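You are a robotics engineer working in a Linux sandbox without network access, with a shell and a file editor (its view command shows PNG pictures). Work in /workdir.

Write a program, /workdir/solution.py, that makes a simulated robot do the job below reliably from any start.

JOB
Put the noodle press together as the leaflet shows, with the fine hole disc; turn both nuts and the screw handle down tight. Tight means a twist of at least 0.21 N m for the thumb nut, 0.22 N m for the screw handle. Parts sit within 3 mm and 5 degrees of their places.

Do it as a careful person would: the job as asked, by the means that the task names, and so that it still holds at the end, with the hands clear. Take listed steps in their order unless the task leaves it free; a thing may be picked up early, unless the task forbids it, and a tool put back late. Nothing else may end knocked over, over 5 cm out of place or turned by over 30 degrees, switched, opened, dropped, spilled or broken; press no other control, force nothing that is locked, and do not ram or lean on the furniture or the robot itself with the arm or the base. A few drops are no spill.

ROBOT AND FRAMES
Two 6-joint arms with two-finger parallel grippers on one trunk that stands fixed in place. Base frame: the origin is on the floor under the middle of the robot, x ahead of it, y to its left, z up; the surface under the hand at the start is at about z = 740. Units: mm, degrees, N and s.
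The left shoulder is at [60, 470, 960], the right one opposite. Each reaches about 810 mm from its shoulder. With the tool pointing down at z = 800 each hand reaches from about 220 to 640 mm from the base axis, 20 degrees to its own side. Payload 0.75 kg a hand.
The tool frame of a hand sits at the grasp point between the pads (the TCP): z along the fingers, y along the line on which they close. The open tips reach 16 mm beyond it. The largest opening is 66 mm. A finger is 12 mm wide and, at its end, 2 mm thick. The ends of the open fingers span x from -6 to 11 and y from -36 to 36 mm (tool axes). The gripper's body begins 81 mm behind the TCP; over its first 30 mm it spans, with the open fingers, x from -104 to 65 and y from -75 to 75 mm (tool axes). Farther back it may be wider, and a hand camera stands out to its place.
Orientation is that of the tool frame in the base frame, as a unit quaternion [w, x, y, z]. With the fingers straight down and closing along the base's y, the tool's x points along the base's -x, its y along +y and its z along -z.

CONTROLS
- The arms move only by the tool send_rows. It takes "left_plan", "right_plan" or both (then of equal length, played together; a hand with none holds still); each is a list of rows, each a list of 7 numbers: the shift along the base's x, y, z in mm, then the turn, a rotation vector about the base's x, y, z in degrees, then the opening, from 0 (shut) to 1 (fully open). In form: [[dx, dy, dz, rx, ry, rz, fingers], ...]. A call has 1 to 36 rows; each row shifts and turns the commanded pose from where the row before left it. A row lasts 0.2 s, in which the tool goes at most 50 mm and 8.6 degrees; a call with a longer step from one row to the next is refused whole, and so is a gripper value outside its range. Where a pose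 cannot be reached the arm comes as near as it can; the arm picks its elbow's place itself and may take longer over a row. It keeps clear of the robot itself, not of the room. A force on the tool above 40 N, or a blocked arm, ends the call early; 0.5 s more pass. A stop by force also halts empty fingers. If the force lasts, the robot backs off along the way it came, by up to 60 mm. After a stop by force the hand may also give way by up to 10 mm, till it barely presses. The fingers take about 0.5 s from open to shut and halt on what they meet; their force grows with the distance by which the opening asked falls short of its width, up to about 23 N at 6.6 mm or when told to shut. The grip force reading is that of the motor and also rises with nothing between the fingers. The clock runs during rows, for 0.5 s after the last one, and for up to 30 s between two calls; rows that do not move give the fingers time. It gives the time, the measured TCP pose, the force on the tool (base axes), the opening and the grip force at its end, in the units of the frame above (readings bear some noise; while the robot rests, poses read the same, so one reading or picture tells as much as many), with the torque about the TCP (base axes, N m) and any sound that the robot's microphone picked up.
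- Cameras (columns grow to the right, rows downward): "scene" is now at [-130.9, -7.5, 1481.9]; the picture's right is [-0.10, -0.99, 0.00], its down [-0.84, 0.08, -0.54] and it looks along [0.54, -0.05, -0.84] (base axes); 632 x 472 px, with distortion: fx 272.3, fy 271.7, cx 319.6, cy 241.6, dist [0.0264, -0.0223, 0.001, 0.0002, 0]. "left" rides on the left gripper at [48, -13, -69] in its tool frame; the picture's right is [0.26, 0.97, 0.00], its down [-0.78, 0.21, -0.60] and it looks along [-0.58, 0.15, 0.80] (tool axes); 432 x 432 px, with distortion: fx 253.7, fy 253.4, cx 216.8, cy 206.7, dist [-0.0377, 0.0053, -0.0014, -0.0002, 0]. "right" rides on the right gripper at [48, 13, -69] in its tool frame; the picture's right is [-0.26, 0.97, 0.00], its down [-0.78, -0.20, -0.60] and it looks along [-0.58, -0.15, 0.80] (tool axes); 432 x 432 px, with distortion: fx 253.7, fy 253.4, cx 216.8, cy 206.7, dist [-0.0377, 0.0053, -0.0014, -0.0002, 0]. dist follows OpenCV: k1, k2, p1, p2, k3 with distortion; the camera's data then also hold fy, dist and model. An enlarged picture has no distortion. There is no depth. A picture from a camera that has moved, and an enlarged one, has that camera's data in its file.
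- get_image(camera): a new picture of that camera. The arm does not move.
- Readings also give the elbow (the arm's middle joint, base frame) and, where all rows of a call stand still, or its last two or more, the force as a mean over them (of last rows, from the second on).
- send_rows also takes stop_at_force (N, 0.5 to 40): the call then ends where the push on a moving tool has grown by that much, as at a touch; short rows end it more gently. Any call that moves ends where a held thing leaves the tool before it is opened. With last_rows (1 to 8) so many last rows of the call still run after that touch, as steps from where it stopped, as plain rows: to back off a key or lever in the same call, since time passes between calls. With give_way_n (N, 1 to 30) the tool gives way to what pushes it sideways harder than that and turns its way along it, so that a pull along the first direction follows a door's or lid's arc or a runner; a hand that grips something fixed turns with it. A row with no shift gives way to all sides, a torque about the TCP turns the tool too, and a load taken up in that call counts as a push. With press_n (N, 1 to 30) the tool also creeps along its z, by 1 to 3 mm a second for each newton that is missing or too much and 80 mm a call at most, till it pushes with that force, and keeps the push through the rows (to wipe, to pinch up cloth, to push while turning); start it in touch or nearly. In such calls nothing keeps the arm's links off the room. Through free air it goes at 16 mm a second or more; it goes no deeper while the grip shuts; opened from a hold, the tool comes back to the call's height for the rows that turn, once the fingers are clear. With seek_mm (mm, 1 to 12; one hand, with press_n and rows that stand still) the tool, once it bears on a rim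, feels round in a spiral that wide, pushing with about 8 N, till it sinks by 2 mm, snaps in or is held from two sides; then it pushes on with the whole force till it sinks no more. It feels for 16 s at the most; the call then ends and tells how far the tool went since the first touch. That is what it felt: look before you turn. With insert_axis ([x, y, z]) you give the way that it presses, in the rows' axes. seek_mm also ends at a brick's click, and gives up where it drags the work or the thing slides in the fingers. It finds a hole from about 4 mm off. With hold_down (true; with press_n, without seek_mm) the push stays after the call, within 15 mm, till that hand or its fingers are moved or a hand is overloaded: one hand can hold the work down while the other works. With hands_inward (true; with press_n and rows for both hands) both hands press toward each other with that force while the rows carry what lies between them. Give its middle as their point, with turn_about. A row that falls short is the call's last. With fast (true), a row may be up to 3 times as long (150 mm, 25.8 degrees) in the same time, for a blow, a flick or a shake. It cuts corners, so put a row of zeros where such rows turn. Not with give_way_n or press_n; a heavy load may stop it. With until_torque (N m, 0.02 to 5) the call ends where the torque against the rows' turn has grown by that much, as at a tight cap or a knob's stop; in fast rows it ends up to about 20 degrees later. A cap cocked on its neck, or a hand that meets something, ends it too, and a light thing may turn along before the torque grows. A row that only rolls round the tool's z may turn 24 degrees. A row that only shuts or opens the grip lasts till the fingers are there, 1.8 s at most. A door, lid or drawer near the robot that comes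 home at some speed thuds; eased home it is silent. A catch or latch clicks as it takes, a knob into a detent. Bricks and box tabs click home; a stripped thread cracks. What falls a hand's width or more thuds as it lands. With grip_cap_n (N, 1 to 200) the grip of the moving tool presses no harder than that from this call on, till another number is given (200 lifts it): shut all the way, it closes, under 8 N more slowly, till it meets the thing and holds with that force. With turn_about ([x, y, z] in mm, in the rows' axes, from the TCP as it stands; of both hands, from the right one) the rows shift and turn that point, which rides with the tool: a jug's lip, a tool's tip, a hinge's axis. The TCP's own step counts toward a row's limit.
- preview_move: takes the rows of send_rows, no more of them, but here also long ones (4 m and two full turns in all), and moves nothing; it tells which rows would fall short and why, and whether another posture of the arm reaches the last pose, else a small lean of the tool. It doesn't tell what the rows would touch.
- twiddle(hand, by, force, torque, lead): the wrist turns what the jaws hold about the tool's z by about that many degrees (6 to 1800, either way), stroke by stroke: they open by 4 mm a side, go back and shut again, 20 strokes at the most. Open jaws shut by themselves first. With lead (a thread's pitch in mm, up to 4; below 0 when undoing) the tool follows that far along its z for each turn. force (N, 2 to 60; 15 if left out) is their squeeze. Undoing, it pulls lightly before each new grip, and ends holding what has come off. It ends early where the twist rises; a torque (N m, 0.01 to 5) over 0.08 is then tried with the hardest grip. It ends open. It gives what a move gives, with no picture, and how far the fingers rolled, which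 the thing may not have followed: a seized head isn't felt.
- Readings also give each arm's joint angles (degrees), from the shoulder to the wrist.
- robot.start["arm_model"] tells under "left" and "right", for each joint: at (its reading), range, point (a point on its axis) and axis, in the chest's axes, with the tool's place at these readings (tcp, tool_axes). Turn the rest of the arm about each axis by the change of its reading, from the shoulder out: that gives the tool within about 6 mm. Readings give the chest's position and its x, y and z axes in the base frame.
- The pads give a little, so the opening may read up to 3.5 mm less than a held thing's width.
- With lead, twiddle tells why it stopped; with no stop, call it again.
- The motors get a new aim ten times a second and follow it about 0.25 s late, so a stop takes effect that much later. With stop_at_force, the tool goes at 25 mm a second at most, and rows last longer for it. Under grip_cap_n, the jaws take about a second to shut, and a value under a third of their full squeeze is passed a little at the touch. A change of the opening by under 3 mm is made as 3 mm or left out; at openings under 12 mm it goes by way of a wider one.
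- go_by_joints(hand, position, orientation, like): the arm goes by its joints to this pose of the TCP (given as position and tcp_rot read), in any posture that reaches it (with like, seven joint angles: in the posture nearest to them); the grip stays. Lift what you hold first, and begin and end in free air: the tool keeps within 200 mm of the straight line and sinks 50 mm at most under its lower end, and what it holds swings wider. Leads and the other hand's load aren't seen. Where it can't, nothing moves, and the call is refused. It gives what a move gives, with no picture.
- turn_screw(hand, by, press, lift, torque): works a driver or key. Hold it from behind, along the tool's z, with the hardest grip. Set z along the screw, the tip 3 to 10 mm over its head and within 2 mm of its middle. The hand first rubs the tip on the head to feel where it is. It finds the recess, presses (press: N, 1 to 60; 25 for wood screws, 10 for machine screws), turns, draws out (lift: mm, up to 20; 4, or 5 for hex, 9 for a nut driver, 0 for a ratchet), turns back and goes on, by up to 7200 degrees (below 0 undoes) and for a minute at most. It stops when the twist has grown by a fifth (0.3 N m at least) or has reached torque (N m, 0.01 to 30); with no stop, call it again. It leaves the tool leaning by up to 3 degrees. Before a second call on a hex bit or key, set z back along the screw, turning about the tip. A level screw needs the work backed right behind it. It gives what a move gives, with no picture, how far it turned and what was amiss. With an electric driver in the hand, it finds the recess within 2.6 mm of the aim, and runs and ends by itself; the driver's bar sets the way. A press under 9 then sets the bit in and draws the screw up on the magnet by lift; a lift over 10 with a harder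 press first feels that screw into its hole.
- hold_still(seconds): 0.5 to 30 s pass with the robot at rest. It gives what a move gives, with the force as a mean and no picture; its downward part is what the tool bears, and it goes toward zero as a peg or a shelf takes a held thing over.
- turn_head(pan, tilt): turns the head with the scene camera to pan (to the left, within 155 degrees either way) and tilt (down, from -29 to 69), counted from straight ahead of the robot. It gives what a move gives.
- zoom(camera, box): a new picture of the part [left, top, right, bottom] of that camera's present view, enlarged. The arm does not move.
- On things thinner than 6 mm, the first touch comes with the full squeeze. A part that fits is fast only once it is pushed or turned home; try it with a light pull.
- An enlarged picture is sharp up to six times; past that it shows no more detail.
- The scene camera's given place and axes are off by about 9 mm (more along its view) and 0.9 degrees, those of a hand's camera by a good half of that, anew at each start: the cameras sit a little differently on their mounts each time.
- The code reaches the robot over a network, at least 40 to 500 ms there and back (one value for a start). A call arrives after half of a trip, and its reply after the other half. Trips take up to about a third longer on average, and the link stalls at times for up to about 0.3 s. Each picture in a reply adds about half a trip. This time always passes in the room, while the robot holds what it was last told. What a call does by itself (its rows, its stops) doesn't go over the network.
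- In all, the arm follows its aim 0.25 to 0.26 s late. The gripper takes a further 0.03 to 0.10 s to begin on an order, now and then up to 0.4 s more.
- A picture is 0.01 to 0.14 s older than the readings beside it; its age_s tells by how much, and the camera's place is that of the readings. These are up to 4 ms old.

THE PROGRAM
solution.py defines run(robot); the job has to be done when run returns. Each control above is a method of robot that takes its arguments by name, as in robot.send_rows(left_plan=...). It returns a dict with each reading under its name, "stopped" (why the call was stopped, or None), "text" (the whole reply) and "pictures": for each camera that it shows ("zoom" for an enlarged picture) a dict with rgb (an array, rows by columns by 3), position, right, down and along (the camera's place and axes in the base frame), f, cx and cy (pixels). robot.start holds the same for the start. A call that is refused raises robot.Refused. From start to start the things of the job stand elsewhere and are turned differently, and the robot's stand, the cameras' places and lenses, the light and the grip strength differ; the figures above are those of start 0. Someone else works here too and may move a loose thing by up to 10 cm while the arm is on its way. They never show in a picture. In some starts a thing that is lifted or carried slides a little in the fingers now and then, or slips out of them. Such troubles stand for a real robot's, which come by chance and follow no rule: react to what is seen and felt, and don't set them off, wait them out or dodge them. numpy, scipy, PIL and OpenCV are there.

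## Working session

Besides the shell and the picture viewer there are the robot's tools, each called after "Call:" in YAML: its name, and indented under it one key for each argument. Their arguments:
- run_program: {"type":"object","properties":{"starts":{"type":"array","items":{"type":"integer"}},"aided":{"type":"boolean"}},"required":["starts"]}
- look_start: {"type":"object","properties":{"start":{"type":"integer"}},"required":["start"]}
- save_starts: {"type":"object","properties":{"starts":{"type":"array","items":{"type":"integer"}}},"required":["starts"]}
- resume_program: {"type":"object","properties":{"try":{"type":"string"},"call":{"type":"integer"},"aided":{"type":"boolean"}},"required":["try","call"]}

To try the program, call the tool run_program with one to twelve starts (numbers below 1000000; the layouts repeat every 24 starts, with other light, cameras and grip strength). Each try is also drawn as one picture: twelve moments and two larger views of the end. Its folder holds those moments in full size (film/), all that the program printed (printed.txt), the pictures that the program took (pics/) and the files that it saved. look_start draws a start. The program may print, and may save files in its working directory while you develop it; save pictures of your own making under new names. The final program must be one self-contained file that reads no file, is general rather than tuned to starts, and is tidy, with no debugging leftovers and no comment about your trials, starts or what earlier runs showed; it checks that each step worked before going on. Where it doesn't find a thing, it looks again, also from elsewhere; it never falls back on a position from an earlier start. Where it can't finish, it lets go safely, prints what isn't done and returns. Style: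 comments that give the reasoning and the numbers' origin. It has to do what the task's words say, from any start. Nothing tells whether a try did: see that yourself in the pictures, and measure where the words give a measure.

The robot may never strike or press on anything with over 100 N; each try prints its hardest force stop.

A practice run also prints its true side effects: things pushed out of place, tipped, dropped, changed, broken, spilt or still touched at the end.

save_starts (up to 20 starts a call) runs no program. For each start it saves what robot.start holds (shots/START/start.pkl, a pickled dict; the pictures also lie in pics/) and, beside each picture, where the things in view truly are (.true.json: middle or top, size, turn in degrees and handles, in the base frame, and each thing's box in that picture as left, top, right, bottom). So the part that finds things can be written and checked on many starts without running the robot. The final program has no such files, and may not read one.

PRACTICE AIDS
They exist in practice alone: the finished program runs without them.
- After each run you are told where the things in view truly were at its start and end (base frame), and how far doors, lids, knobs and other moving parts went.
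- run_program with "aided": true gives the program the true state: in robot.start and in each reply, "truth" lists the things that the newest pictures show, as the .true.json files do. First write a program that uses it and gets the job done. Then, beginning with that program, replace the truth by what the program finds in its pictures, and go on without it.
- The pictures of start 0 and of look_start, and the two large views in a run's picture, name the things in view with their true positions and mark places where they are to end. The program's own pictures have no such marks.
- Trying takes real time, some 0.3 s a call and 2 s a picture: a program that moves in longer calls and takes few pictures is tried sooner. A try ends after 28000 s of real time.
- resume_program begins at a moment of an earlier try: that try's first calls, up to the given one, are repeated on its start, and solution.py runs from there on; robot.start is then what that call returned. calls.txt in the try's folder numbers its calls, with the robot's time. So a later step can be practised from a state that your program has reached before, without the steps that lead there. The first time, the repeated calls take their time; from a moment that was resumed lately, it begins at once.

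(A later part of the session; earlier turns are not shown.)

```bash
cd /workdir; cat src/10_geom.py src/20_shape.py src/30_parts.py
```

```text
import collections
import functools
import itertools

import cv2
import numpy as np
from scipy.spatial import ConvexHull
from scipy.spatial.distance import cdist
from scipy.spatial.transform import Rotation

UP = np.array([0.0, 0.0, 1.0])
TABLE = 740.0  # height of the work surface, from the task


# ---------------------------------------------------------------- poses (4 x 4, mm and degrees)

def rot(vector):
    return cv2.Rodrigues(np.radians(np.asarray(vector, float)))[0]


def turn_of(matrix):
    return Rotation.from_matrix(matrix[:3, :3]).as_rotvec(degrees=True)


def pose(place=(0, 0, 0), turn=(0, 0, 0)):
    out = np.eye(4)
    out[:3, :3] = turn if np.ndim(turn) == 2 else rot(turn)
    out[:3, 3] = place
    return out


def upright(x, y, z, yaw=0.0):
    return pose((x, y, z), (0, 0, yaw))


def spun(angle):
    return upright(0, 0, 0, angle)


def inv(t):
    return pose(-t[:3, :3].T @ t[:3, 3], t[:3, :3].T)


def apply(t, points):
    return np.asarray(points, float) @ t[:3, :3].T + t[:3, 3]


def shifted(t, by):
    return pose(t[:3, 3] + by, t[:3, :3])


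def turned_about(t, point, turn):
    return pose(point, turn) @ shifted(t, -point)


def unit(v):
    v = np.asarray(v, float)
    return v / np.maximum(np.linalg.norm(v, axis=-1, keepdims=True), 1e-12)


def norm(v):
    return float(np.linalg.norm(v))


def wrap(angle, period=360.0):
    return (angle + period / 2) % period - period / 2


def bearing(v):
    return float(np.degrees(np.arctan2(v[1], v[0])))


def yaw_of(t):
    return bearing(t[:3, 0])


def swing(a, b):
    """The least turn that takes direction a to direction b."""
    a, b = unit(a), unit(b)
    axis = np.cross(a, b)
    return unit(axis) * np.degrees(np.arctan2(norm(axis), a @ b))


def tilt_of(t):
    return norm(swing(t[:3, 2], UP))


def gap(a, b):
    """Shift and turn, in base axes, from pose a to pose b."""
    return np.r_[b[:3, 3] - a[:3, 3], turn_of(b[:3, :3] @ a[:3, :3].T)]


def nudged(t, by):
    return pose(t[:3, 3] + by[:3], rot(by[3:]) @ t[:3, :3])


def lever(arm):
    """Takes a small shift and turn about one point to the same about a point that lies arm farther."""
    out = np.eye(6)
    out[:3, 3:] = np.radians(np.cross(np.eye(3), arm)).T
    return out


def both_turned(t):
    return np.kron(np.eye(2), t[:3, :3])


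# ---------------------------------------------------------------- shapes: edges to look for, solids that hide them

class Shape:
    """Edge samples and solids of one rigid thing, in its own frame.

    A sample has a point, a tangent, the normals of the two faces that meet there, the radius by which
    the edge is rounded, and weights for when it shows as an outline and as a crease.
    """

    def __init__(self, step=1.5):
        self.step = step
        self.rows = []
        self.cones = np.zeros((0, 6))
        self.hulls = []
        self.group = 0

    def _add(self, points, tangent, n1, n2, radius, outline, crease, smear=0.0):
        self.group += 1
        columns = [points, tangent, n1, n2]
        count = len(points)
        extra = [np.broadcast_to(v, count)[:, None] for v in (radius, outline, crease, smear, self.group)]
        self.rows.append(np.hstack([np.broadcast_to(c, (count, 3)) for c in columns] + extra))

    def _along(self, a, b, count=None):
        a, b = np.asarray(a, float), np.asarray(b, float)
        count = count or max(2, int(norm(np.round(b - a)) / self.step))
        return a + (b - a) * ((np.arange(count) + 0.5) / count)[:, None]

    def line(self, a, b, n1, n2, radius=0.0, outline=1.0, crease=0.0):
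        self._add(self._along(a, b), unit(np.subtract(b, a)), unit(n1), unit(n2), radius, outline, crease)

    def rod(self, a, b, radius, weight=1.0, smear=0.0):
        """The two outlines of a round rod; smear averages the picture along it, over a thread's pitch."""
        for side in (1, -1):
            self._add(self._along(a, b), side * unit(np.subtract(b, a)), 0, 0, radius, weight, 0, smear)

    def circle(self, at, r, z, n1, n2, outline=1.0, crease=0.0, smear=0.0):
        count = max(12, int(2 * np.pi * round(r) / self.step))
        angle = np.arange(count) * 2 * np.pi / count
        out = np.c_[np.cos(angle), np.sin(angle), np.zeros(count)]
        normals = [out * n[0] + UP * n[1] for n in (unit(n1), unit(n2))]
        self._add(out * r + (*at, z), np.cross(UP, out), *normals, 0, outline, crease, smear)

    def turned(self, profile, at=(0, 0), closed=False, ribs=0):
        """A lathed solid. The profile runs anticlockwise in (r, z): (r, z, outline weight, crease weight)."""
        corners = np.array([p[:2] for p in profile], float)
        ends = np.roll(corners, -1, 0)
        normals = unit((ends - corners)[:, ::-1] * (1, -1))
        last = len(profile) if closed else len(profile) - 1
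        for i, (r, z, outline, crease) in enumerate(profile):
            if (closed or 0 < i < last) and (outline or crease):
                self.circle(at, r, z, normals[i - 1], normals[i], outline, crease, ribs and r * 2 * np.pi / ribs)
            if i < last:
                self.cones = np.vstack([self.cones, (*at, r, z, *ends[i])])

    def solid(self, points):
        self.hulls.append(ConvexHull(np.asarray(points, float)).equations)

    def box(self, low, high, radius=0.0, top=0.0, bottom=1.0, sides=0.0):
        """A box with rounded edges; top and sides weigh its creases, bottom its lower outline."""
        low, high = np.add(low, radius, dtype=float), np.subtract(high, radius, dtype=float)
        axes = np.eye(3)
        self.hulls.append(np.r_[np.c_[axes, -high], np.c_[-axes, low]])
        for k in range(3):
            i, j = (k + 1) % 3, (k + 2) % 3
            for si, sj in itertools.product((-1, 1), repeat=2):
                a = low.copy()
                a[i], a[j] = (low, high)[si > 0][i], (low, high)[sj > 0][j]
                b = a.copy()
                b[k] = high[k]
                below = k < 2 and a[2] == low[2]
                self.line(a, b, si * axes[i], sj * axes[j], radius, bottom if below else 1.0,
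                          sides if k == 2 else 0.0 if below else top)

    def done(self):
        rows = np.vstack(self.rows)
        self.point, self.tangent, self.n1, self.n2 = (rows[:, i:i + 3] for i in (0, 3, 6, 9))
        self.radius, self.outline, self.crease, self.smear, self.group = rows[:, 12:].T
        self.smooth = ~self.n1.any(1)
        low = (self.point - self.radius[:, None]).min(0)
        high = (self.point + self.radius[:, None]).max(0)
        self.middle, self.size = (low + high) / 2, norm(high - low)
        return self

    def edges(self, eye, which=slice(None)):
        """Where the samples lie as seen from eye, their weights, and a way out of the solid from each."""
        point, n1, n2 = self.point[which], self.n1[which], self.n2[which]
        radius, smooth = self.radius[which], self.smooth[which]
        view = unit(eye - point)
        side = unit(np.cross(self.tangent[which], view))
        side *= np.where(smooth | ((side * (n1 + n2)).sum(1) > 0), 1, -1)[:, None]
        # A sight line grazes a round edge a little before its middle.
        across = np.linalg.norm(np.cross(self.tangent[which], eye - point), axis=1)
        lead = np.clip(radius / np.maximum(across, 1e-6), 0, 0.9)[:, None]
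        toward = unit(view - self.tangent[which] * (view * self.tangent[which]).sum(1, keepdims=True))
        side = side * np.sqrt(1 - lead ** 2) + toward * lead
        f1, f2 = (n1 * view).sum(1), (n2 * view).sum(1)
        outline = smooth | (f1 * f2 < 0)
        crease = (f1 > 0.03) & (f2 > 0.03)
        out = np.where(outline[:, None], side, unit(n1 + n2))
        weight = np.where(outline, self.outline[which], np.where(crease, self.crease[which], 0))
        return point + out * radius[:, None], weight, out

    def hides(self, points, eye):
        """Whether this shape lies between each of the points and the eye (all in its own frame)."""
        ray = eye - points
        hit = np.zeros(len(points), bool)
        with np.errstate(divide="ignore", invalid="ignore"):
            for planes in self.hulls:
                rate = ray @ planes[:, :3].T
                t = -(points @ planes[:, :3].T + planes[:, 3]) / np.where(rate == 0, 1e-12, rate)
                enter = np.where(rate < 0, t, 0).max(1).clip(0)
                hit |= enter < np.where(rate >= 0, t, 1).min(1).clip(None, 1)
            if len(self.cones):
                cx, cy, r0, z0, r1, z1 = self.cones.T
                x, y, z = points[:, :1] - cx, points[:, 1:2] - cy, points[:, 2:]
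                dx, dy, dz = ray[:, :1], ray[:, 1:2], ray[:, 2:]
                flat = abs(z1 - z0) < 1e-6
                t = (z0 - z) / dz
                r = np.hypot(x + t * dx, y + t * dy)
                hit |= (flat & (t > 0) & (t < 1) & ((r - r0) * (r - r1) < 0)).any(1)
                slope = np.where(flat, 0, (r1 - r0) / np.where(flat, 1, z1 - z0))
                r, dr = r0 + slope * (z - z0), slope * dz
                a, b, c = dx * dx + dy * dy - dr * dr, x * dx + y * dy - r * dr, x * x + y * y - r * r
                root = np.sqrt(b * b - a * c)
                for t in ((-b - root) / a, (-b + root) / a):
                    height = z + t * dz
                    hit |= (~flat & (t > 0) & (t < 1) & ((height - z0) * (height - z1) < 0)).any(1)
        return hit


class Balls:
    """A rough outline of an arm, for what it hides."""

    def __init__(self, balls):
        self.balls, self.middle = balls, balls[:, :3].mean(0)
        self.size = 2 * (np.linalg.norm(balls[:, :3] - self.middle, axis=1) + balls[:, 3]).max()

    def hides(self, points, eye):
        ray, centres = points - eye, self.balls[:, :3] - eye
        along = unit(ray) @ centres.T
        within = (centres ** 2).sum(1) - along ** 2 < self.balls[:, 3] ** 2
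        return (within & (along > 0) & (along < np.linalg.norm(ray, axis=1)[:, None])).any(1)


# ---------------------------------------------------------------- the things of the job (sizes measured in pictures)

def can(r, z0, z1, x=0.0, wall=np.inf):
    """A block of bulk, for keeping clear: centre, half sizes, corner radius, wall thickness."""
    return x, 0, (z0 + z1) / 2, 0, 0, (z1 - z0) / 2, r, wall


def slab(low, high):
    return (*np.add(low, high) / 2, *np.subtract(high, low) / 2, 0, np.inf)


def ring_of(r, z, count=8, x=0.0):
    angle = np.arange(count) * 2 * np.pi / count
    return np.c_[x + r * np.cos(angle), r * np.sin(angle), np.full(count, z)]


def grid(xs, ys, zs):
    return np.array(list(itertools.product(xs, ys, zs)), float)


class Kind:
    """A kind of thing: its edges, its bulk, spots that show its colour, how it lies on the table, and the
    turn after which it looks the same (0 for a round thing)."""

    def __init__(self, name, shape, bulk, spots, period=0, rest=pose()):
        self.name, self.shape, self.spots, self.period, self.rest = name, shape.done(), spots, period, rest
        self.bulk, self.yaws = np.array(bulk, float), (0, max(period, 1), 6)
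        self.balls = np.vstack([self._skin(*block) for block in self.bulk])

    @staticmethod
    def _skin(x, y, z, hx, hy, hz, r, _):
        """Points (as balls of no radius) on the outside of one block."""
        def steps(half):
            return np.linspace(-half, half, int(half / 9) + 2)
        if r:
            points = np.vstack([ring_of(r, h, int(r / 3) + 6) for h in steps(hz)])
        else:
            points = grid(steps(hx), steps(hy), steps(hz))
        return np.c_[points + (x, y, z), np.zeros(len(points))]

    def lying(self, x, y, yaw=0.0):
        return upright(x, y, TABLE, yaw) @ self.rest


BASE_TOP, LEDGE, RING_TOP, BAR_SEAT, NUT_SEAT, BOSS_TOP, STUD_TOP = 14.0, 75.0, 90.0, 190.0, 204.0, 212.0, 220.0
STUD = 75.0  # from the frame's middle to a post
HANDLE = (0, 0, 90)  # the middle of the screw's handle, from its tip


def frame_kind():
    s, bulk = Shape(), [slab((-95, -65, 0), (95, 65, BASE_TOP)), can(33, 70, RING_TOP, wall=5)]
    s.box((-95, -65, -1), (95, 65, BASE_TOP), 5.5, bottom=0.5)
    for x in (-STUD, STUD):
        s.rod((x, 0, 21), (x, 0, 190), 7)
        s.rod((x, 0, 191), (x, 0, 218), 3.7, 0.6, 2.5)
        s.turned([(11, 12, 0, 0), (11, 18, 0.3, 0), (7, 20, 0, 0), (7, 190, 1, 0.3), (3.6, 190, 0, 0),
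                  (3.6, 219, 0, 0), (3.3, STUD_TOP, 1, 0.3), (0, STUD_TOP, 0, 0)], (x, 0))
        near, far = sorted(np.sign(x) * np.array([31, 86]))
        s.box((near, -11, 70), (far, 11, 82), 2)
        bulk += [can(7, 12, 190, x), can(4, 190, STUD_TOP, x), can(11, 12, 18, x), slab((near, -11, 70), (far, 11, 82))]
    s.turned([(19, 70, 1, 0), (33, 70, 1, 0), (33, RING_TOP, 1, 0.5), (28.4, RING_TOP, 1, 0.5), (26.3, LEDGE, 0, 0.3),
              (19, LEDGE, 1, 0.3)], closed=True)
    s.rod((0, 0, 70), (0, 0, RING_TOP), 33)
    return Kind("frame", s, bulk, {"green": grid((-85, -45, 0, 45, 85), (-55, -30, 30, 55), [BASE_TOP])}, 180)


def dish_kind():
    s = Shape()
    s.turned([(0, 0, 0, 0), (41.4, 0, 1, 0), (50.35, 16.1, 1, 0), (50.5, 17, 1, 0.5), (47.35, 17, 1, 1),
              (40.6, 1.2, 0, 1), (0, 1.2, 0, 0)])
    return Kind("dish", s, [can(50.3, 0, 17, wall=9)], {"grey": np.r_[ring_of(44, 9, 12), ring_of(20, 1)]})


def disc_kind():
    s = Shape(1.0)
    s.turned([(0, 0, 0, 0), (23.7, 0, 1, 0), (25.5, 1.8, 1, 0), (25.5, 2.4, 1, 0), (24.9, 3, 1, 0), (0, 3, 0, 0)])
    # Both discs lie on stands 12 mm high.
    return Kind("disc", s, [can(25.5, 0, 3)], {"brass": ring_of(21.5, 3, 12)}, rest=pose((0, 0, 12)))


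def stand_kind():
    s = Shape()
    s.turned([(0, 0, 0, 0), (18, 0, 1, 0), (18, 12, 1, 0), (0, 12, 0, 0)])
    return Kind("stand", s, [can(18, 0, 12)], {})


def barrel_kind():
    s = Shape()
    s.turned([(21.5, 0, 1, 0), (24, 0, 1, 0), (25, 1, 1, 0), (25, 58.5, 1, 0), (23.5, 60, 1, 0), (21.5, 60, 1, 1)],
             closed=True)
    s.rod((0, 0, 2), (0, 0, 58), 25)
    return Kind("barrel", s, [can(25, 0, 60, wall=3.5)], {"brass": np.r_[ring_of(20, 8), ring_of(20, 28)]})


def piston_kind():
    s = Shape(1.0)
    s.turned([(0, 0, 0, 0), (19.9, 0, 1, 0), (20.9, 1, 1, 0), (20.9, 19, 1, 0), (19.9, 20, 1, 0), (8.9, 20, 0, 0.4),
              (8.9, 74, 1, 0), (7.9, 75, 1, 0.3), (0, 75, 0, 0)])
    s.rod((0, 0, 2), (0, 0, 18), 20.9)
    s.rod((0, 0, 20), (0, 0, 73), 8.9)
    return Kind("piston", s, [can(20.9, 0, 20), can(8.9, 20, 75)],
                {"grey": np.r_[ring_of(16, 10), grid((0,), (0,), (35, 45, 55, 65))]})


def bar_kind():
    s = Shape()
    s.box((-92, -15, 0), (92, 15, 14), 0.2, top=0.3, bottom=0.6)
    for x in (-STUD, STUD):
        s.circle((x, 0), 4.75, 14, (0, 1), (-1, 0), 1, 1)
    s.turned([(14, 14, 0, 1), (14, 22, 1, 0.3), (8.4, 22, 1, 0.5), (6.4, 20, 0, 0), (0, 20, 0, 0)])
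    s.rod((0, 0, 15), (0, 0, 21), 14)
    return Kind("bar", s, [slab((-92, -15, 0), (92, 15, 14)), can(14, 14, 22)],
                {"green": grid((-86, -60, -45, -30, 30, 45, 60, 86), (-8, 8), (10,)), "brass": ring_of(11, 22, 6)}, 180)


def nut_kind():
    s = Shape(0.8)
    s.turned([(4.3, 0, 0, 0), (9.6, 0, 1, 0), (9.6, 4.8, 0, 0), (14.83, 4.8, 0.6, 0), (14.83, 14.6, 0.6, 0),
              (13.6, 16, 0.6, 0), (4.3, 16, 1, 1)], closed=True, ribs=18)
    s.rod((0, 0, 5), (0, 0, 14.6), 14.9)
    return Kind("nut", s, [can(15, 4.4, 16), can(9.6, 0, 4.4)], {"brass": ring_of(10, 16)})


def screw_kind():
    s = Shape(1.0)
    s.box((-31, -9, 81), (31, 9, 99), 6)
    s.turned([(0, 0, 0, 0), (4, 0, 1, 0), (5, 1.5, 0, 0), (5, 57, 0, 0), (11, 57, 1, 0.5), (11, 63, 1, 0.5),
              (7, 63, 0, 0.3), (7, 83, 0, 0)])
    s.rod((0, 0, 3), (0, 0, 55), 5.56, 0.6, 4)
    s.rod((0, 0, 57), (0, 0, 63), 11)
    s.rod((0, 0, 63), (0, 0, 81), 7)
    # Lying, it rests on collar and handle, so its tip points 3 degrees up.
    return Kind("screw", s, [can(6, 0, 57), can(11, 57, 63), can(7, 63, 81), slab((-31, -9, 81), (31, 9, 99))],
                {"red": grid((-24, -12, 0, 12, 24), (0,), (87, 93)), "grey": grid((0,), (0,), (10, 25, 40, 60))},
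                360, pose((0, 60, 14.1), (93, 0, 0)))


def block_kind():
    s = Shape()
    s.box((-20, -20, 0), (20, 20, 58), 0.3, top=0.4, sides=0.3)
    s.circle((0, 0), 7.5, 58, (0, 1), (-1, 0), 1, 1)
    return Kind("block", s, [slab((-20, -20, 0), (20, 20, 58))],
                {"brass": np.r_[ring_of(15, 58), ring_of(15, 12)]}, 90)


def leaflet_kind():
    """The leaning board, in its own plane: its rim, the printed grid and the dark view from above."""
    s = Shape(4.0)
    s.box((-210, 0, -2), (210, 302, 0), top=1.0)
    lines = [((x, 7), (x, 271)) for x in np.linspace(-201, 201, 6)] + [((-201, y), (201, y)) for y in (7, 139, 271)]
    patch = [(123.4, 38.7), (196.3, 38.7), (196.3, 87.8), (123.4, 87.8)]
    for weight, edges in ((0.4, lines), (1.0, zip(patch, patch[1:] + patch[:1]))):
        for a, b in edges:
            s.line((*a, 0), (*b, 0), UP, UP, 0, 0, weight)
    return Kind("leaflet", s, [slab((-210, 0, -25), (210, 302, 0))], {"green": grid((130, 142, 178, 190), (44, 82), (0,))},
                360, pose((0, -94, 1), (61, 0, 0)))


FRAME, DISH, DISC, STAND, BARREL, PISTON, BAR, NUT, SCREW, BLOCK, LEAFLET = (make() for make in (
    frame_kind, dish_kind, disc_kind, stand_kind, barrel_kind, piston_kind, bar_kind, nut_kind, screw_kind,
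    block_kind, leaflet_kind))
LEAFLET.yaws = (-120, -59, 2)  # it faces the robot


# ---------------------------------------------------------------- the gripper (tool axes)

WIDEST, TIP = 66.0, 16.0


def finger_section(z, opening):
    """x range, inner and outer y of a finger at depth z. The fingers are wedges whose tips meet first."""
    back = TIP - z
    inner = opening / 2 - 0.1 + 0.103 * back
    return -1.8 - 0.371 * back, 8.2 + 0.17 * back, inner, inner + 1.9 + 0.447 * back


def lowest_tip(tool, opening):
    low, high, _, outer = finger_section(TIP, opening)
    return apply(tool, grid((low, high), (-outer, outer), [TIP]))[:, 2].min()


@functools.lru_cache(64)
def jaws(opening):
    """The fingers as the hand's camera sees them."""
    s = Shape(0.7)
    for side in (-1, 1):
        def corner(z, which):
            low, high, inner, outer = finger_section(z, opening)
            x, y = ((high - 0.02 * (TIP - z), inner), (low, inner), (high + 0.02 * (TIP - z) - 0.2, outer), (low, outer))[which]
            return x, side * y, z
        inside, outside, front, back = (0, -side, -0.1), (0, side, 0.35), (1, 0, 0.2), (-1, 0, 0.35)
        s.line(corner(TIP, 0), corner(-29, 0), inside, front)
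        s.line(corner(TIP, 1), corner(-39, 1), inside, back)
        s.line(corner(TIP, 2), corner(-19, 2), outside, front)
        s.line(corner(TIP, 0), corner(TIP, 1), inside, UP)
        s.line(corner(TIP, 0), corner(TIP, 2), front, UP)
        s.solid([corner(z, k) for z in (TIP, -52) for k in range(4)])
        s.solid([corner(z, k) for z in (-36, -75) for k in range(4)]
                + [(30, side * y, -52) for y in finger_section(-52, opening)[2:]])
    return s.done()


@functools.lru_cache(64)
def hand_balls(hand, opening):
    """Balls (x, y, z, radius) that fill the fingers, and those that fill the rest of the hand."""
    fingers = []
    for z in (15, 9, 2, -7, -18, -30, -42, -54, -68):
        low, high, inner, outer = finger_section(max(z, -56), opening)
        r = min((outer - inner) / 2, 1 + (TIP - z) / 4)
        high = 29 if z < -45 else high  # near its root the finger bulges toward the camera
        fingers += [(x, side * (inner + outer) / 2, z, r) for side in (-1, 1)
                    for x in np.linspace(low + 0.7 * r, high - 0.7 * r, 3)]
    body = [(x, y, -95, 17) for x in (-21, 11) for y in np.linspace(-62, 62, 8)]
    body += [(52, 16 if hand == "right" else -16, -93, 17), (32, 0, -98, 14),  # the hand's camera on its stalk
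             (-96, 0, -121, 27), (-80, 0, -138, 27), (-50, 0, -135, 20),  # the housing opposite
             (-8, 0, -130, 38), (0, 0, -165, 33), (0, 0, -200, 38)]
    return np.array(fingers), np.array(body, float)
```

```bash
cd /workdir; cat src/40_fit.py src/50_kin.py src/55_belief.py src/60_room.py
```

```text
# ---------------------------------------------------------------- fitting shapes to pictures

def camera_pose(picture):
    axes = np.array([picture["right"], picture["down"], picture["along"]], float).T
    return pose(picture["position"], Rotation.from_matrix(axes).as_matrix())


class View:
    """One picture and the camera that took it."""

    def __init__(self, picture, camera):
        self.rgb = np.ascontiguousarray(picture["rgb"])
        self.f, self.cx, self.cy = picture["f"], picture["cx"], picture["cy"]
        self.camera, self.place = camera, camera.place
        self.height, self.width = self.rgb.shape[:2]
        # The root lifts the contrast in the dark green parts to that of the bright ones.
        self.tone = cv2.GaussianBlur(np.sqrt(self.rgb.astype(np.float32) + 6), (0, 0), 0.7)
        self._maps = {}

    @property
    def eye(self):
        return self.place[:3, 3]

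    def local(self, points):
        return (np.asarray(points, float) - self.eye) @ self.place[:3, :3]

    def project(self, points):
        local = self.local(points)
        return local[..., :2] / np.maximum(local[..., 2:], 1.0) * self.f + (self.cx, self.cy)

    def rates(self, points, about):
        """How the points' pixels change with a shift, and with a turn about the given point (n x 2 x 6)."""
        local = self.local(points)
        flat = np.concatenate([np.tile(np.eye(2), (len(local), 1, 1)), -(local[:, :2] / local[:, 2:])[..., None]], 2)
        shift = flat @ self.place[:3, :3].T * (self.f / local[:, 2])[:, None, None]
        return np.concatenate([shift, np.radians(np.cross((points - about)[:, None], shift))], 2)

    def scale(self, point):
        """Pixels to a millimetre at that point."""
        return self.f / max(self.local(point)[2], 1.0)

    def inside(self, pixel, margin=3):
        return ((pixel > margin) & (pixel < (self.width - 1 - margin, self.height - 1 - margin))).all(-1)

    def sample(self, pixel, image=None):
        pixel = np.asarray(pixel, np.float32)
        flat = pixel.reshape(len(pixel), -1, 2)
        out = cv2.remap(self.tone if image is None else image, flat, None, cv2.INTER_LINEAR,
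                        borderMode=cv2.BORDER_REPLICATE)
        return out.reshape(*pixel.shape[:-1], -1)

    def edge_maps(self, shrink):
        """Edge strength (0 to 1) for eight directions, in a picture shrunk by that factor."""
        if shrink not in self._maps:
            small = cv2.resize(self.tone, None, fx=1 / shrink, fy=1 / shrink, interpolation=cv2.INTER_AREA)
            gx, gy = (cv2.Sobel(small, cv2.CV_32F, *d, ksize=3) / 8 for d in ((1, 0), (0, 1)))
            xx, xy, yy = (gx * gx).sum(2), (gx * gy).sum(2), (gy * gy).sum(2)
            strength = np.sqrt(xx + yy)
            # What stands out from its surroundings counts: soft shadows and busy print do not.
            strength = strength / (strength + 0.12 + cv2.GaussianBlur(strength, (0, 0), 3))
            angle = np.arctan2(2 * xy, xx - yy)
            maps = [strength * np.clip(np.cos(angle - k * np.pi / 4), 0, 1) ** 2 for k in range(8)]
            self._maps[shrink] = np.array([cv2.GaussianBlur(cv2.dilate(m, np.ones((3, 3))) + m, (0, 0), 0.6) / 2
                                           for m in maps])
        return self._maps[shrink]


def hidden(points, eye, blockers):
    """Which points lie behind any of the blockers, each a shape and its pose."""
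    out = np.zeros(len(points), bool)
    rays = unit(points - eye)
    for shape, place in blockers:
        centre = apply(place, shape.middle) - eye
        near = ~out & (np.linalg.norm(np.cross(rays, centre), axis=1) < shape.size / 2 + 30)
        if near.any():
            back = inv(place)
            out[near] = shape.hides(apply(back, points[near]), apply(back, eye))
    return out


class Trace:
    """The samples of a shape that one view shows at a pose."""

    def __init__(self, view, shape, place, blockers=(), spacing=4.0, most=500, whole=False):
        self.view, self.shape = view, shape
        eye = apply(inv(place), view.eye)
        points, weight, out = shape.edges(eye)
        world = apply(place, points)
        which = np.flatnonzero((weight > 0) & (view.local(world)[:, 2] > 20)
                               & (whole | view.inside(view.project(world))))
        stride = max(1.0, spacing / (shape.step * view.scale(apply(place, shape.middle))), len(which) / most / 1.5)
        which = which[np.arange(0, len(which) - 0.5, stride).astype(int)]
        lifted = points[which] + 0.35 * out[which]
        seen = ~shape.hides(lifted, eye)
        seen[seen] = ~hidden(apply(place, lifted[seen]), view.eye, blockers)
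        self.which, self.weight = which[seen], weight[which[seen]]
        self.points = points[self.which]

    def __len__(self):
        return len(self.which)

    def pixels(self, place):
        """Pixel, unit normal and pixels a millimetre along the edge, for each sample."""
        pixel = self.view.project(apply(place, self.points))
        along = self.view.project(apply(place, self.points + 0.1 * self.shape.tangent[self.which])) - pixel
        return pixel, unit(along)[:, ::-1] * (1, -1), np.linalg.norm(along, axis=1) * 10

    def directions(self, place):
        """Which of the eight edge maps each sample belongs to."""
        normal = self.pixels(place)[1]
        return np.round(np.arctan2(normal[:, 1], normal[:, 0]) * 8 / np.pi).astype(int) % 8

    def search(self, place, reach):
        """Keeps, for each sample, the four strongest edges within reach pixels across it."""
        self.start, self.normal, density = self.pixels(place)
        across = np.arange(-reach - 2, reach + 2.1, 0.5)
        length = np.maximum(3.0, self.shape.smear[self.which] * density)
        along = self.normal[:, ::-1] * (1, -1) * length[:, None]
        spots = (self.start[:, None, None] + across[None, :, None, None] * self.normal[:, None, None]
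                 + np.linspace(-0.4, 0.4, 5)[None, None, :, None] * along[:, None, None])
        profile = self.view.sample(spots).mean(2)
        slope = np.linalg.norm(profile[:, 3:] - profile[:, :-3], axis=2) / 1.5
        left, mid, right = slope[:, :-2], slope[:, 1:-1], slope[:, 2:]
        peak = np.where((mid > left) & (mid >= right), mid, 0)
        best = np.argsort(-peak, axis=1)[:, :4]
        left, mid, right, peak = (np.take_along_axis(v, best, 1) for v in (left, mid, right, peak))
        self.offset = across[best + 1] + 0.75 + 0.25 * (left - right) / np.minimum(left - 2 * mid + right, -1e-6)
        # A slope of 0.15 a pixel is about twice the grain; the floor under a peak takes soft shading out.
        peak = np.maximum(peak - np.quantile(slope, 0.3, axis=1)[:, None], 0)
        self.strength = peak ** 2 / (peak ** 2 + 0.15 ** 2) * (0.35 + 0.65 * peak / (peak.max(1, keepdims=True) + 1e-6))

    def misfit(self, place, spread):
        """Distance to the likeliest edge, its weight, and how the distance changes with the pose."""
        world = apply(place, self.points)
        moved = ((self.view.project(world) - self.start) * self.normal).sum(1)
        distance = self.offset - moved[:, None]
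        likely = self.strength / (1 + (distance / spread) ** 2) ** 2
        best = likely.argmax(1)[:, None]
        distance, likely = (np.take_along_axis(v, best, 1)[:, 0] for v in (distance, likely))
        return distance, likely, (self.normal[:, None] @ self.view.rates(world, place[:3, 3]))[:, 0]


class Fit:
    """A fitted pose and its covariance. score is the share of the expected edges that were found, count
    their number, and surprise the squared distance from where it was expected, in standard deviations."""

    def __init__(self, place, spread, score=0.0, count=0, surprise=0.0):
        self.place, self.spread, self.score, self.count, self.surprise = place, spread, score, count, surprise

    @property
    def merit(self):
        return self.score * self.count / (self.count + 8) - 0.003 * self.surprise


def refine(view, shape, place, prior, spread, blockers, reach):
    """Moves a shape from place till its edges lie on the picture's, held to prior by the covariance spread."""
    stiffness = np.linalg.inv(spread)
    for reach in [r for r in (14, 9, 5, 3) if r <= reach] + [2, 2]:
        trace = Trace(view, shape, place, blockers)
        if len(trace) < 6:
            return Fit(prior, spread)
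        trace.search(place, reach)
        for width in np.geomspace(0.8 * reach, max(0.8, reach / 3), 4):
            distance, likely, rates = trace.misfit(place, width)
            # Neighbouring samples share their errors, so each counts as good to two pixels only.
            weight = trace.weight * likely / max(2.0, width) ** 2
            info = stiffness + rates.T @ (rates * weight[:, None])
            place = nudged(place, np.linalg.solve(info, stiffness @ gap(place, prior) + rates.T @ (weight * distance)))
    away = gap(prior, place)
    score = np.average(np.minimum(1, 2 * likely), weights=trace.weight)
    return Fit(place, np.linalg.inv(info), score, len(trace), away @ stiffness @ away)


def slide(view, shape, place, blockers, reach):
    """Slides the shape's edges over the picture by up to reach pixels; gives the best scores and shifts."""
    shrink = int(np.clip(round(shape.size * view.scale(apply(place, shape.middle)) / 130), 1, 3))
    trace = Trace(view, shape, place, blockers, spacing=3 * shrink, most=160)
    if len(trace) < 6:
        return []
    span = int(min(reach, view.width / 2) / shrink) + 1
    maps = np.pad(view.edge_maps(shrink), ((0, 0), (span, span + 1), (span, span + 1)), constant_values=0.12)
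    total = np.zeros((2 * span + 1,) * 2, np.float32)
    corners = ((trace.pixels(place)[0] + 0.5) / shrink).astype(int)
    for (u, v), direction, weight in zip(corners, trace.directions(place), trace.weight / trace.weight.sum()):
        total += weight * maps[direction, v:v + 2 * span + 1, u:u + 2 * span + 1]
    peaks = sorted(np.argwhere(total == cv2.dilate(total, np.ones((5, 5)))), key=lambda p: -total[p[0], p[1]])
    return [(total[v, u], (np.array([u, v]) - span) * shrink) for v, u in peaks[:4]]


def locate(view, shape, prior, spread, blockers):
    """The best fit of a shape that is expected at prior, with that covariance."""
    trace = Trace(view, shape, prior, blockers, most=60)
    if len(trace) < 6:
        return Fit(prior, spread)
    rates = view.rates(apply(prior, trace.points), prior[:3, 3])
    mean, root = rates.mean(0), np.linalg.cholesky(spread)
    scatter = mean @ spread @ mean.T + np.eye(2)
    gain = spread @ mean.T @ np.linalg.inv(scatter)
    # Sliding covers the shift in the picture; the greatest change of the outline beyond that needs its own starts.
    _, bends, ways = np.linalg.svd((rates - mean).reshape(-1, 6) @ root / np.sqrt(len(rates)), full_matrices=False)
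    starts = []
    for times in (0, -1.6, 1.6) if bends[0] > 3 else (0,):
        place = nudged(prior, times * root @ ways[0])
        for score, shift in slide(view, shape, place, blockers, 4 * np.sqrt(np.trace(scatter)) + 2):
            unlikely = shift @ np.linalg.solve(scatter, shift) + times ** 2
            starts.append((score - 0.002 * unlikely, nudged(place, gain @ shift)))
    starts.sort(key=lambda start: -start[0])
    fits = [refine(view, shape, place, prior, spread, blockers, 5 + 2 * bends[0])
            for place in [prior] + [place for _, place in starts[:3]]]
    return max(fits, key=lambda fit: fit.merit)


# ---------------------------------------------------------------- kinematics

class Linkage:
    """Closed-form kinematics of one arm. The left arm mirrors the right; its three roll angles are negated."""

    def __init__(self, start, hand):
        model = start["arm_model"][hand]
        points = np.array(model["point"], float)
        self.mirror = np.array([1, 1, 1, 1, 1, 1] if hand == "right" else [-1, 1, 1, -1, 1, -1], float)
        self.shoulder = points[1] + start["chest position"]
        upper = points[3] - points[1]
        self.upper, self.fore = norm(upper), norm(points[5] - points[3])
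        self.tool = norm(model["tcp"] - points[5])
        self.crank = np.degrees(np.arctan2(norm(upper[:2]), upper[2])) - model["at"][1]
        self.limits = np.delete(np.array(model["range"], float), 2, 0)

    def chain(self, q):
        """Elbow, wrist and tool pose."""
        waist = rot((0, 0, q[0]))
        elbow = self.shoulder + waist @ rot((0, q[1] + self.crank, 0)) @ UP * self.upper
        turn = waist @ rot((0, q[1] + q[2], 0))
        wrist = elbow + turn[:, 2] * self.fore
        turn = turn @ rot((0, 0, q[3])) @ rot((0, q[4], 0)) @ rot((0, 0, q[5]))
        return elbow, wrist, pose(wrist + turn[:, 2] * self.tool, turn)

    def forward(self, q):
        return self.chain(q)[2]

    def inverse(self, tool, near=None):
        """The elbow-up joint angles, with the wrist bent forward; None where the arm is too short."""
        x, y, z = tool[:3, 3] - tool[:3, 2] * self.tool - self.shoulder
        out, span = np.hypot(x, y), np.sqrt(x * x + y * y + z * z)
        bend = (span ** 2 - self.upper ** 2 - self.fore ** 2) / (2 * self.upper * self.fore)
        if abs(bend) > 1:
            return None
        bend = np.arccos(bend)
        lean = np.arctan2(out, z) - np.arctan2(self.fore * np.sin(bend), self.upper + self.fore * np.cos(bend))
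        q = np.degrees([np.arctan2(y, x), lean, bend, 0, 0, 0]) + (0, -self.crank, self.crank, 0, 0, 0)
        rest = (rot((0, 0, q[0])) @ rot((0, q[1] + q[2], 0))).T @ tool[:3, :3]
        q[3:] = np.degrees([np.arctan2(rest[1, 2], rest[0, 2]), np.arccos(np.clip(rest[2, 2], -1, 1)),
                            np.arctan2(rest[2, 1], -rest[2, 0])])
        if near is not None:
            q[5] = near[5] + wrap(q[5] - near[5])
        return q


# ---------------------------------------------------------------- what is believed, and how surely

class Belief:
    """One Kalman filter over the poses of all things, the cameras' mounts and the arms' errors.

    The readings are some degrees off, so only pictures tie a hand to a part. Every fit of a shape in a picture
    measures the pose between a camera and a thing, and corrects all that has a share in that pose.
    """

    def __init__(self):
        self.nodes, self.spread = [], np.zeros((0, 0))

    def add(self, node, size):
        self.nodes.append(node)
        self.spread = np.pad(self.spread, (0, size))
        return slice(len(self.spread) - size, len(self.spread))

    def rates(self, node, point):
        """How a node's pose, taken about that point, changes with the whole state."""
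        out = np.zeros((6, len(self.spread)))
        while node is not None:
            out[:, node.slots] = lever(point - node.place[:3, 3]) @ node.rates()
            node = node.parent
        return out

    def between(self, node, other):
        """The same for the pose of one node as seen from another, and the covariance of that pose."""
        point = node.place[:3, 3]
        rates = self.rates(node, point) - self.rates(other, point)
        return rates, rates @ self.spread @ rates.T

    def expect(self, node, camera):
        """As between, plus what a fit errs by of itself: 0.1 mm, and 0.3 % of the distance along the sight line."""
        rates, spread = self.between(node, camera)
        sight = node.place[:3, 3] - camera.place[:3, 3]
        spread += np.diag(np.square([0.1] * 3 + [0.05] * 3))
        spread[:3, :3] += np.outer(sight, sight) * 0.003 ** 2
        return rates, spread

    def take(self, node, camera, fit):
        rates, spread = self.expect(node, camera)
        gain = self.spread @ rates.T @ np.linalg.inv(spread)
        change = gain @ gap(node.place, fit.place)
        self.spread -= gain @ (spread - fit.spread) @ gain.T
        self.spread = (self.spread + self.spread.T) / 2
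        for each in self.nodes:
            each.correct(change[each.slots])


class Node:
    """A pose that is being estimated, relative to its parent (None for the room)."""

    def __init__(self, belief, parent, place, sigma):
        self.belief, self.slots = belief, belief.add(self, len(sigma))
        self.put(parent, place, sigma)

    @property
    def place(self):
        return self.local if self.parent is None else self.parent.place @ self.local

    def rates(self):
        return np.eye(6) if self.parent is None else both_turned(self.parent.place)

    def correct(self, by):
        self.local = nudged(self.local, by)

    def put(self, parent, place, sigma, about=None):
        """Starts afresh at this pose in the room, from now on going with that parent."""
        self.parent, self.local = parent, place if parent is None else inv(parent.place) @ place
        self.belief.spread[self.slots] = self.belief.spread[:, self.slots] = 0
        self.loosen(sigma, about)

    def loosen(self, sigma, about=None):
        """Allows for a move of that size, along and round the axes of about (by default upright, at the node)."""
        about = pose(self.place[:3, 3]) if about is None else about
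        rates = self.rates().T @ lever(self.place[:3, 3] - about[:3, 3]) @ both_turned(about)
        self.belief.spread[self.slots, self.slots] += rates @ np.diag(np.square(sigma)) @ rates.T


def flat(shift, turn=0.0):
    """The spread of something that stands on a level top."""
    return [shift, shift, 0.1, 0.1, 0.1, turn]


class Thing(Node):
    def __init__(self, belief, kind, name=None):
        self.kind, self.shape, self.name = kind, kind.shape, name or kind.name
        super().__init__(belief, None, pose(), np.zeros(6))

    @property
    def root(self):
        """The lowest thing of the stack that this one belongs to."""
        return self.parent.root if isinstance(self.parent, Thing) else self

    @property
    def outline(self):
        return apply(self.place, self.kind.balls[:, :3])

    @property
    def middle(self):
        return apply(self.place, self.shape.middle)


class Camera(Node):
    def __init__(self, rig, name, arm, sigma):
        self.rig, self.name, self.arm = rig, name, arm
        picture = rig.last["pictures"][name]
        self.told, self.count = camera_pose(picture), 1
        if arm:
            self.told = inv(arm.read) @ self.told
        super().__init__(rig.belief, arm, arm.place @ self.told if arm else self.told, sigma)
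        self.whole = View(picture, self)
        self.size = np.array([self.whole.width, self.whole.height], float)

    def sees(self, points, tool=None):
        """The points' pixels, and which of them are in the picture (with the tool there, if given)."""
        self.whole.place = self.place if tool is None else tool @ self.local
        pixel = self.whole.project(points)
        return pixel, self.whole.inside(pixel, 6) & (self.whole.local(points)[:, 2] > 30)

    def enlarge(self, low, high):
        picture = self.rig.ask("zoom", camera=self.name, box=[float(v) for v in (*low, *high)])["pictures"]["zoom"]
        if self.arm:
            # The arm creeps, and the picture tells the reading of its own moment, more finely than a call does.
            # The mount that ties the two is the mean over all pictures.
            self.count += 1
            self.told = nudged(self.told, gap(self.told, inv(self.arm.called) @ camera_pose(picture)) / self.count)
            self.arm.note(camera_pose(picture) @ inv(self.told))
        return picture

    def shoot(self, points=None, margin=0.0):
        """A picture, enlarged (which also undistorts it) to show the points with so many mm round them."""
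        middle = half = self.size / 2
        if points is not None:
            pixel, shown = self.sees(points)
            if shown.any():
                border = margin * self.whole.scale(points[shown].mean(0)) + 5
                low, high = (pixel.min(0) - border).clip(0, self.size), (pixel.max(0) + border).clip(0, self.size)
                half = half * np.clip(((high - low) / self.size).max(), 1 / 6, 1)  # sharp up to six times
                middle = ((low + high) / 2).clip(half, self.size - half)
        return View(self.enlarge(middle - half, middle + half), self)

    def panorama(self, points, times=4.5):
        """One large picture of the points, blended from overlapping enlargements."""
        pixel = self.sees(points)[0]
        low, high = pixel.min(0).clip(0, self.size), pixel.max(0).clip(0, self.size)
        tile = self.size / times
        f, centre = self.whole.f * times, ((self.whole.cx, self.whole.cy) - low) * times
        size = tuple(int(v) for v in (high - low) * times)
        ramps = [np.minimum(np.arange(n), np.arange(n)[::-1]).clip(0, 40) for n in self.size[::-1]]
        feather = np.outer(*ramps).astype(np.float32)[..., None]
        total = np.zeros((*size[::-1], 4), np.float32)
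        for corner in itertools.product(*(np.linspace(a, b - t, int((b - a - t) / (0.85 * t)) + 2)
                                          for a, b, t in zip(low, high, tile))):
            picture = self.enlarge(corner, corner + tile)
            scale = f / picture["f"]
            move = np.c_[np.eye(2) * scale, centre - scale * np.array([picture["cx"], picture["cy"]])]
            total += cv2.warpAffine(np.dstack([picture["rgb"] * feather, feather]), move, size)
        rgb = total[..., :3] / np.maximum(total[..., 3:], 1e-3)
        return View(dict(rgb=rgb.clip(0, 255).astype(np.uint8), f=f, cx=centre[0], cy=centre[1]), self)
# ---------------------------------------------------------------- keeping clear

def moved_balls(place, balls):
    return np.c_[apply(place, balls[:, :3]), balls[:, 3]]


PLATFORM = slab((-300, -700, 780), (195, 700, 838))  # what the arms are bolted to


class Obstacles:
    """The table, the robot's platform, the bulk of some things, and some balls (the other arm)."""

    def __init__(self, things, balls=None):
        blocks = [(place @ pose(block[:3]), block[3:]) for kind, place in things for block in kind.bulk]
        blocks.append((pose(PLATFORM[:3]), PLATFORM[3:]))
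        back = np.array([inv(place) for place, _ in blocks]).reshape(-1, 4, 4)
        self.turns, self.shifts = back[:, :3, :3], back[:, :3, 3]
        self.sizes = np.array([size for _, size in blocks]).reshape(-1, 5)
        self.centres = np.array([place[:3, 3] for place, _ in blocks]).reshape(-1, 3)
        self.radii = np.hypot(np.hypot(*self.sizes[:, :2].T) + self.sizes[:, 3], self.sizes[:, 2])
        self.balls = balls

    def room(self, balls, table=True, enough=40.0):
        """The least gap between the balls and any obstacle, up to enough."""
        points, radius = balls[:, :3], balls[:, 3]
        least = min(enough, (points[:, 2] - radius).min() - TABLE) if table else enough
        low, high = (points - radius[:, None]).min(0), (points + radius[:, None]).max(0)
        near = np.linalg.norm(self.centres - self.centres.clip(low, high), axis=1) < self.radii + enough
        if near.any():
            hx, hy, hz, r, wall = self.sizes[near].T[:, :, None]
            x, y, z = np.abs(self.turns[near] @ points.T + self.shifts[near][:, :, None]).transpose(1, 0, 2)
            x, y, z = x - hx, y - hy, z - hz
            out = np.hypot(x.clip(0), y.clip(0)) + np.minimum(np.maximum(x, y), 0) - r
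            out = np.maximum(out, -out - wall)
            distance = np.hypot(out.clip(0), z.clip(0)) + np.minimum(np.maximum(out, z), 0)
            least = min(least, (distance - radius).min())
        if self.balls is not None:
            other = self.balls[:, :3]
            other = self.balls[np.linalg.norm(other - other.clip(low, high), axis=1) < self.balls[:, 3] + enough]
            if len(other):
                least = min(least, (cdist(points, other[:, :3]) - radius[:, None] - other[:, 3]).min())
        return float(least)
```

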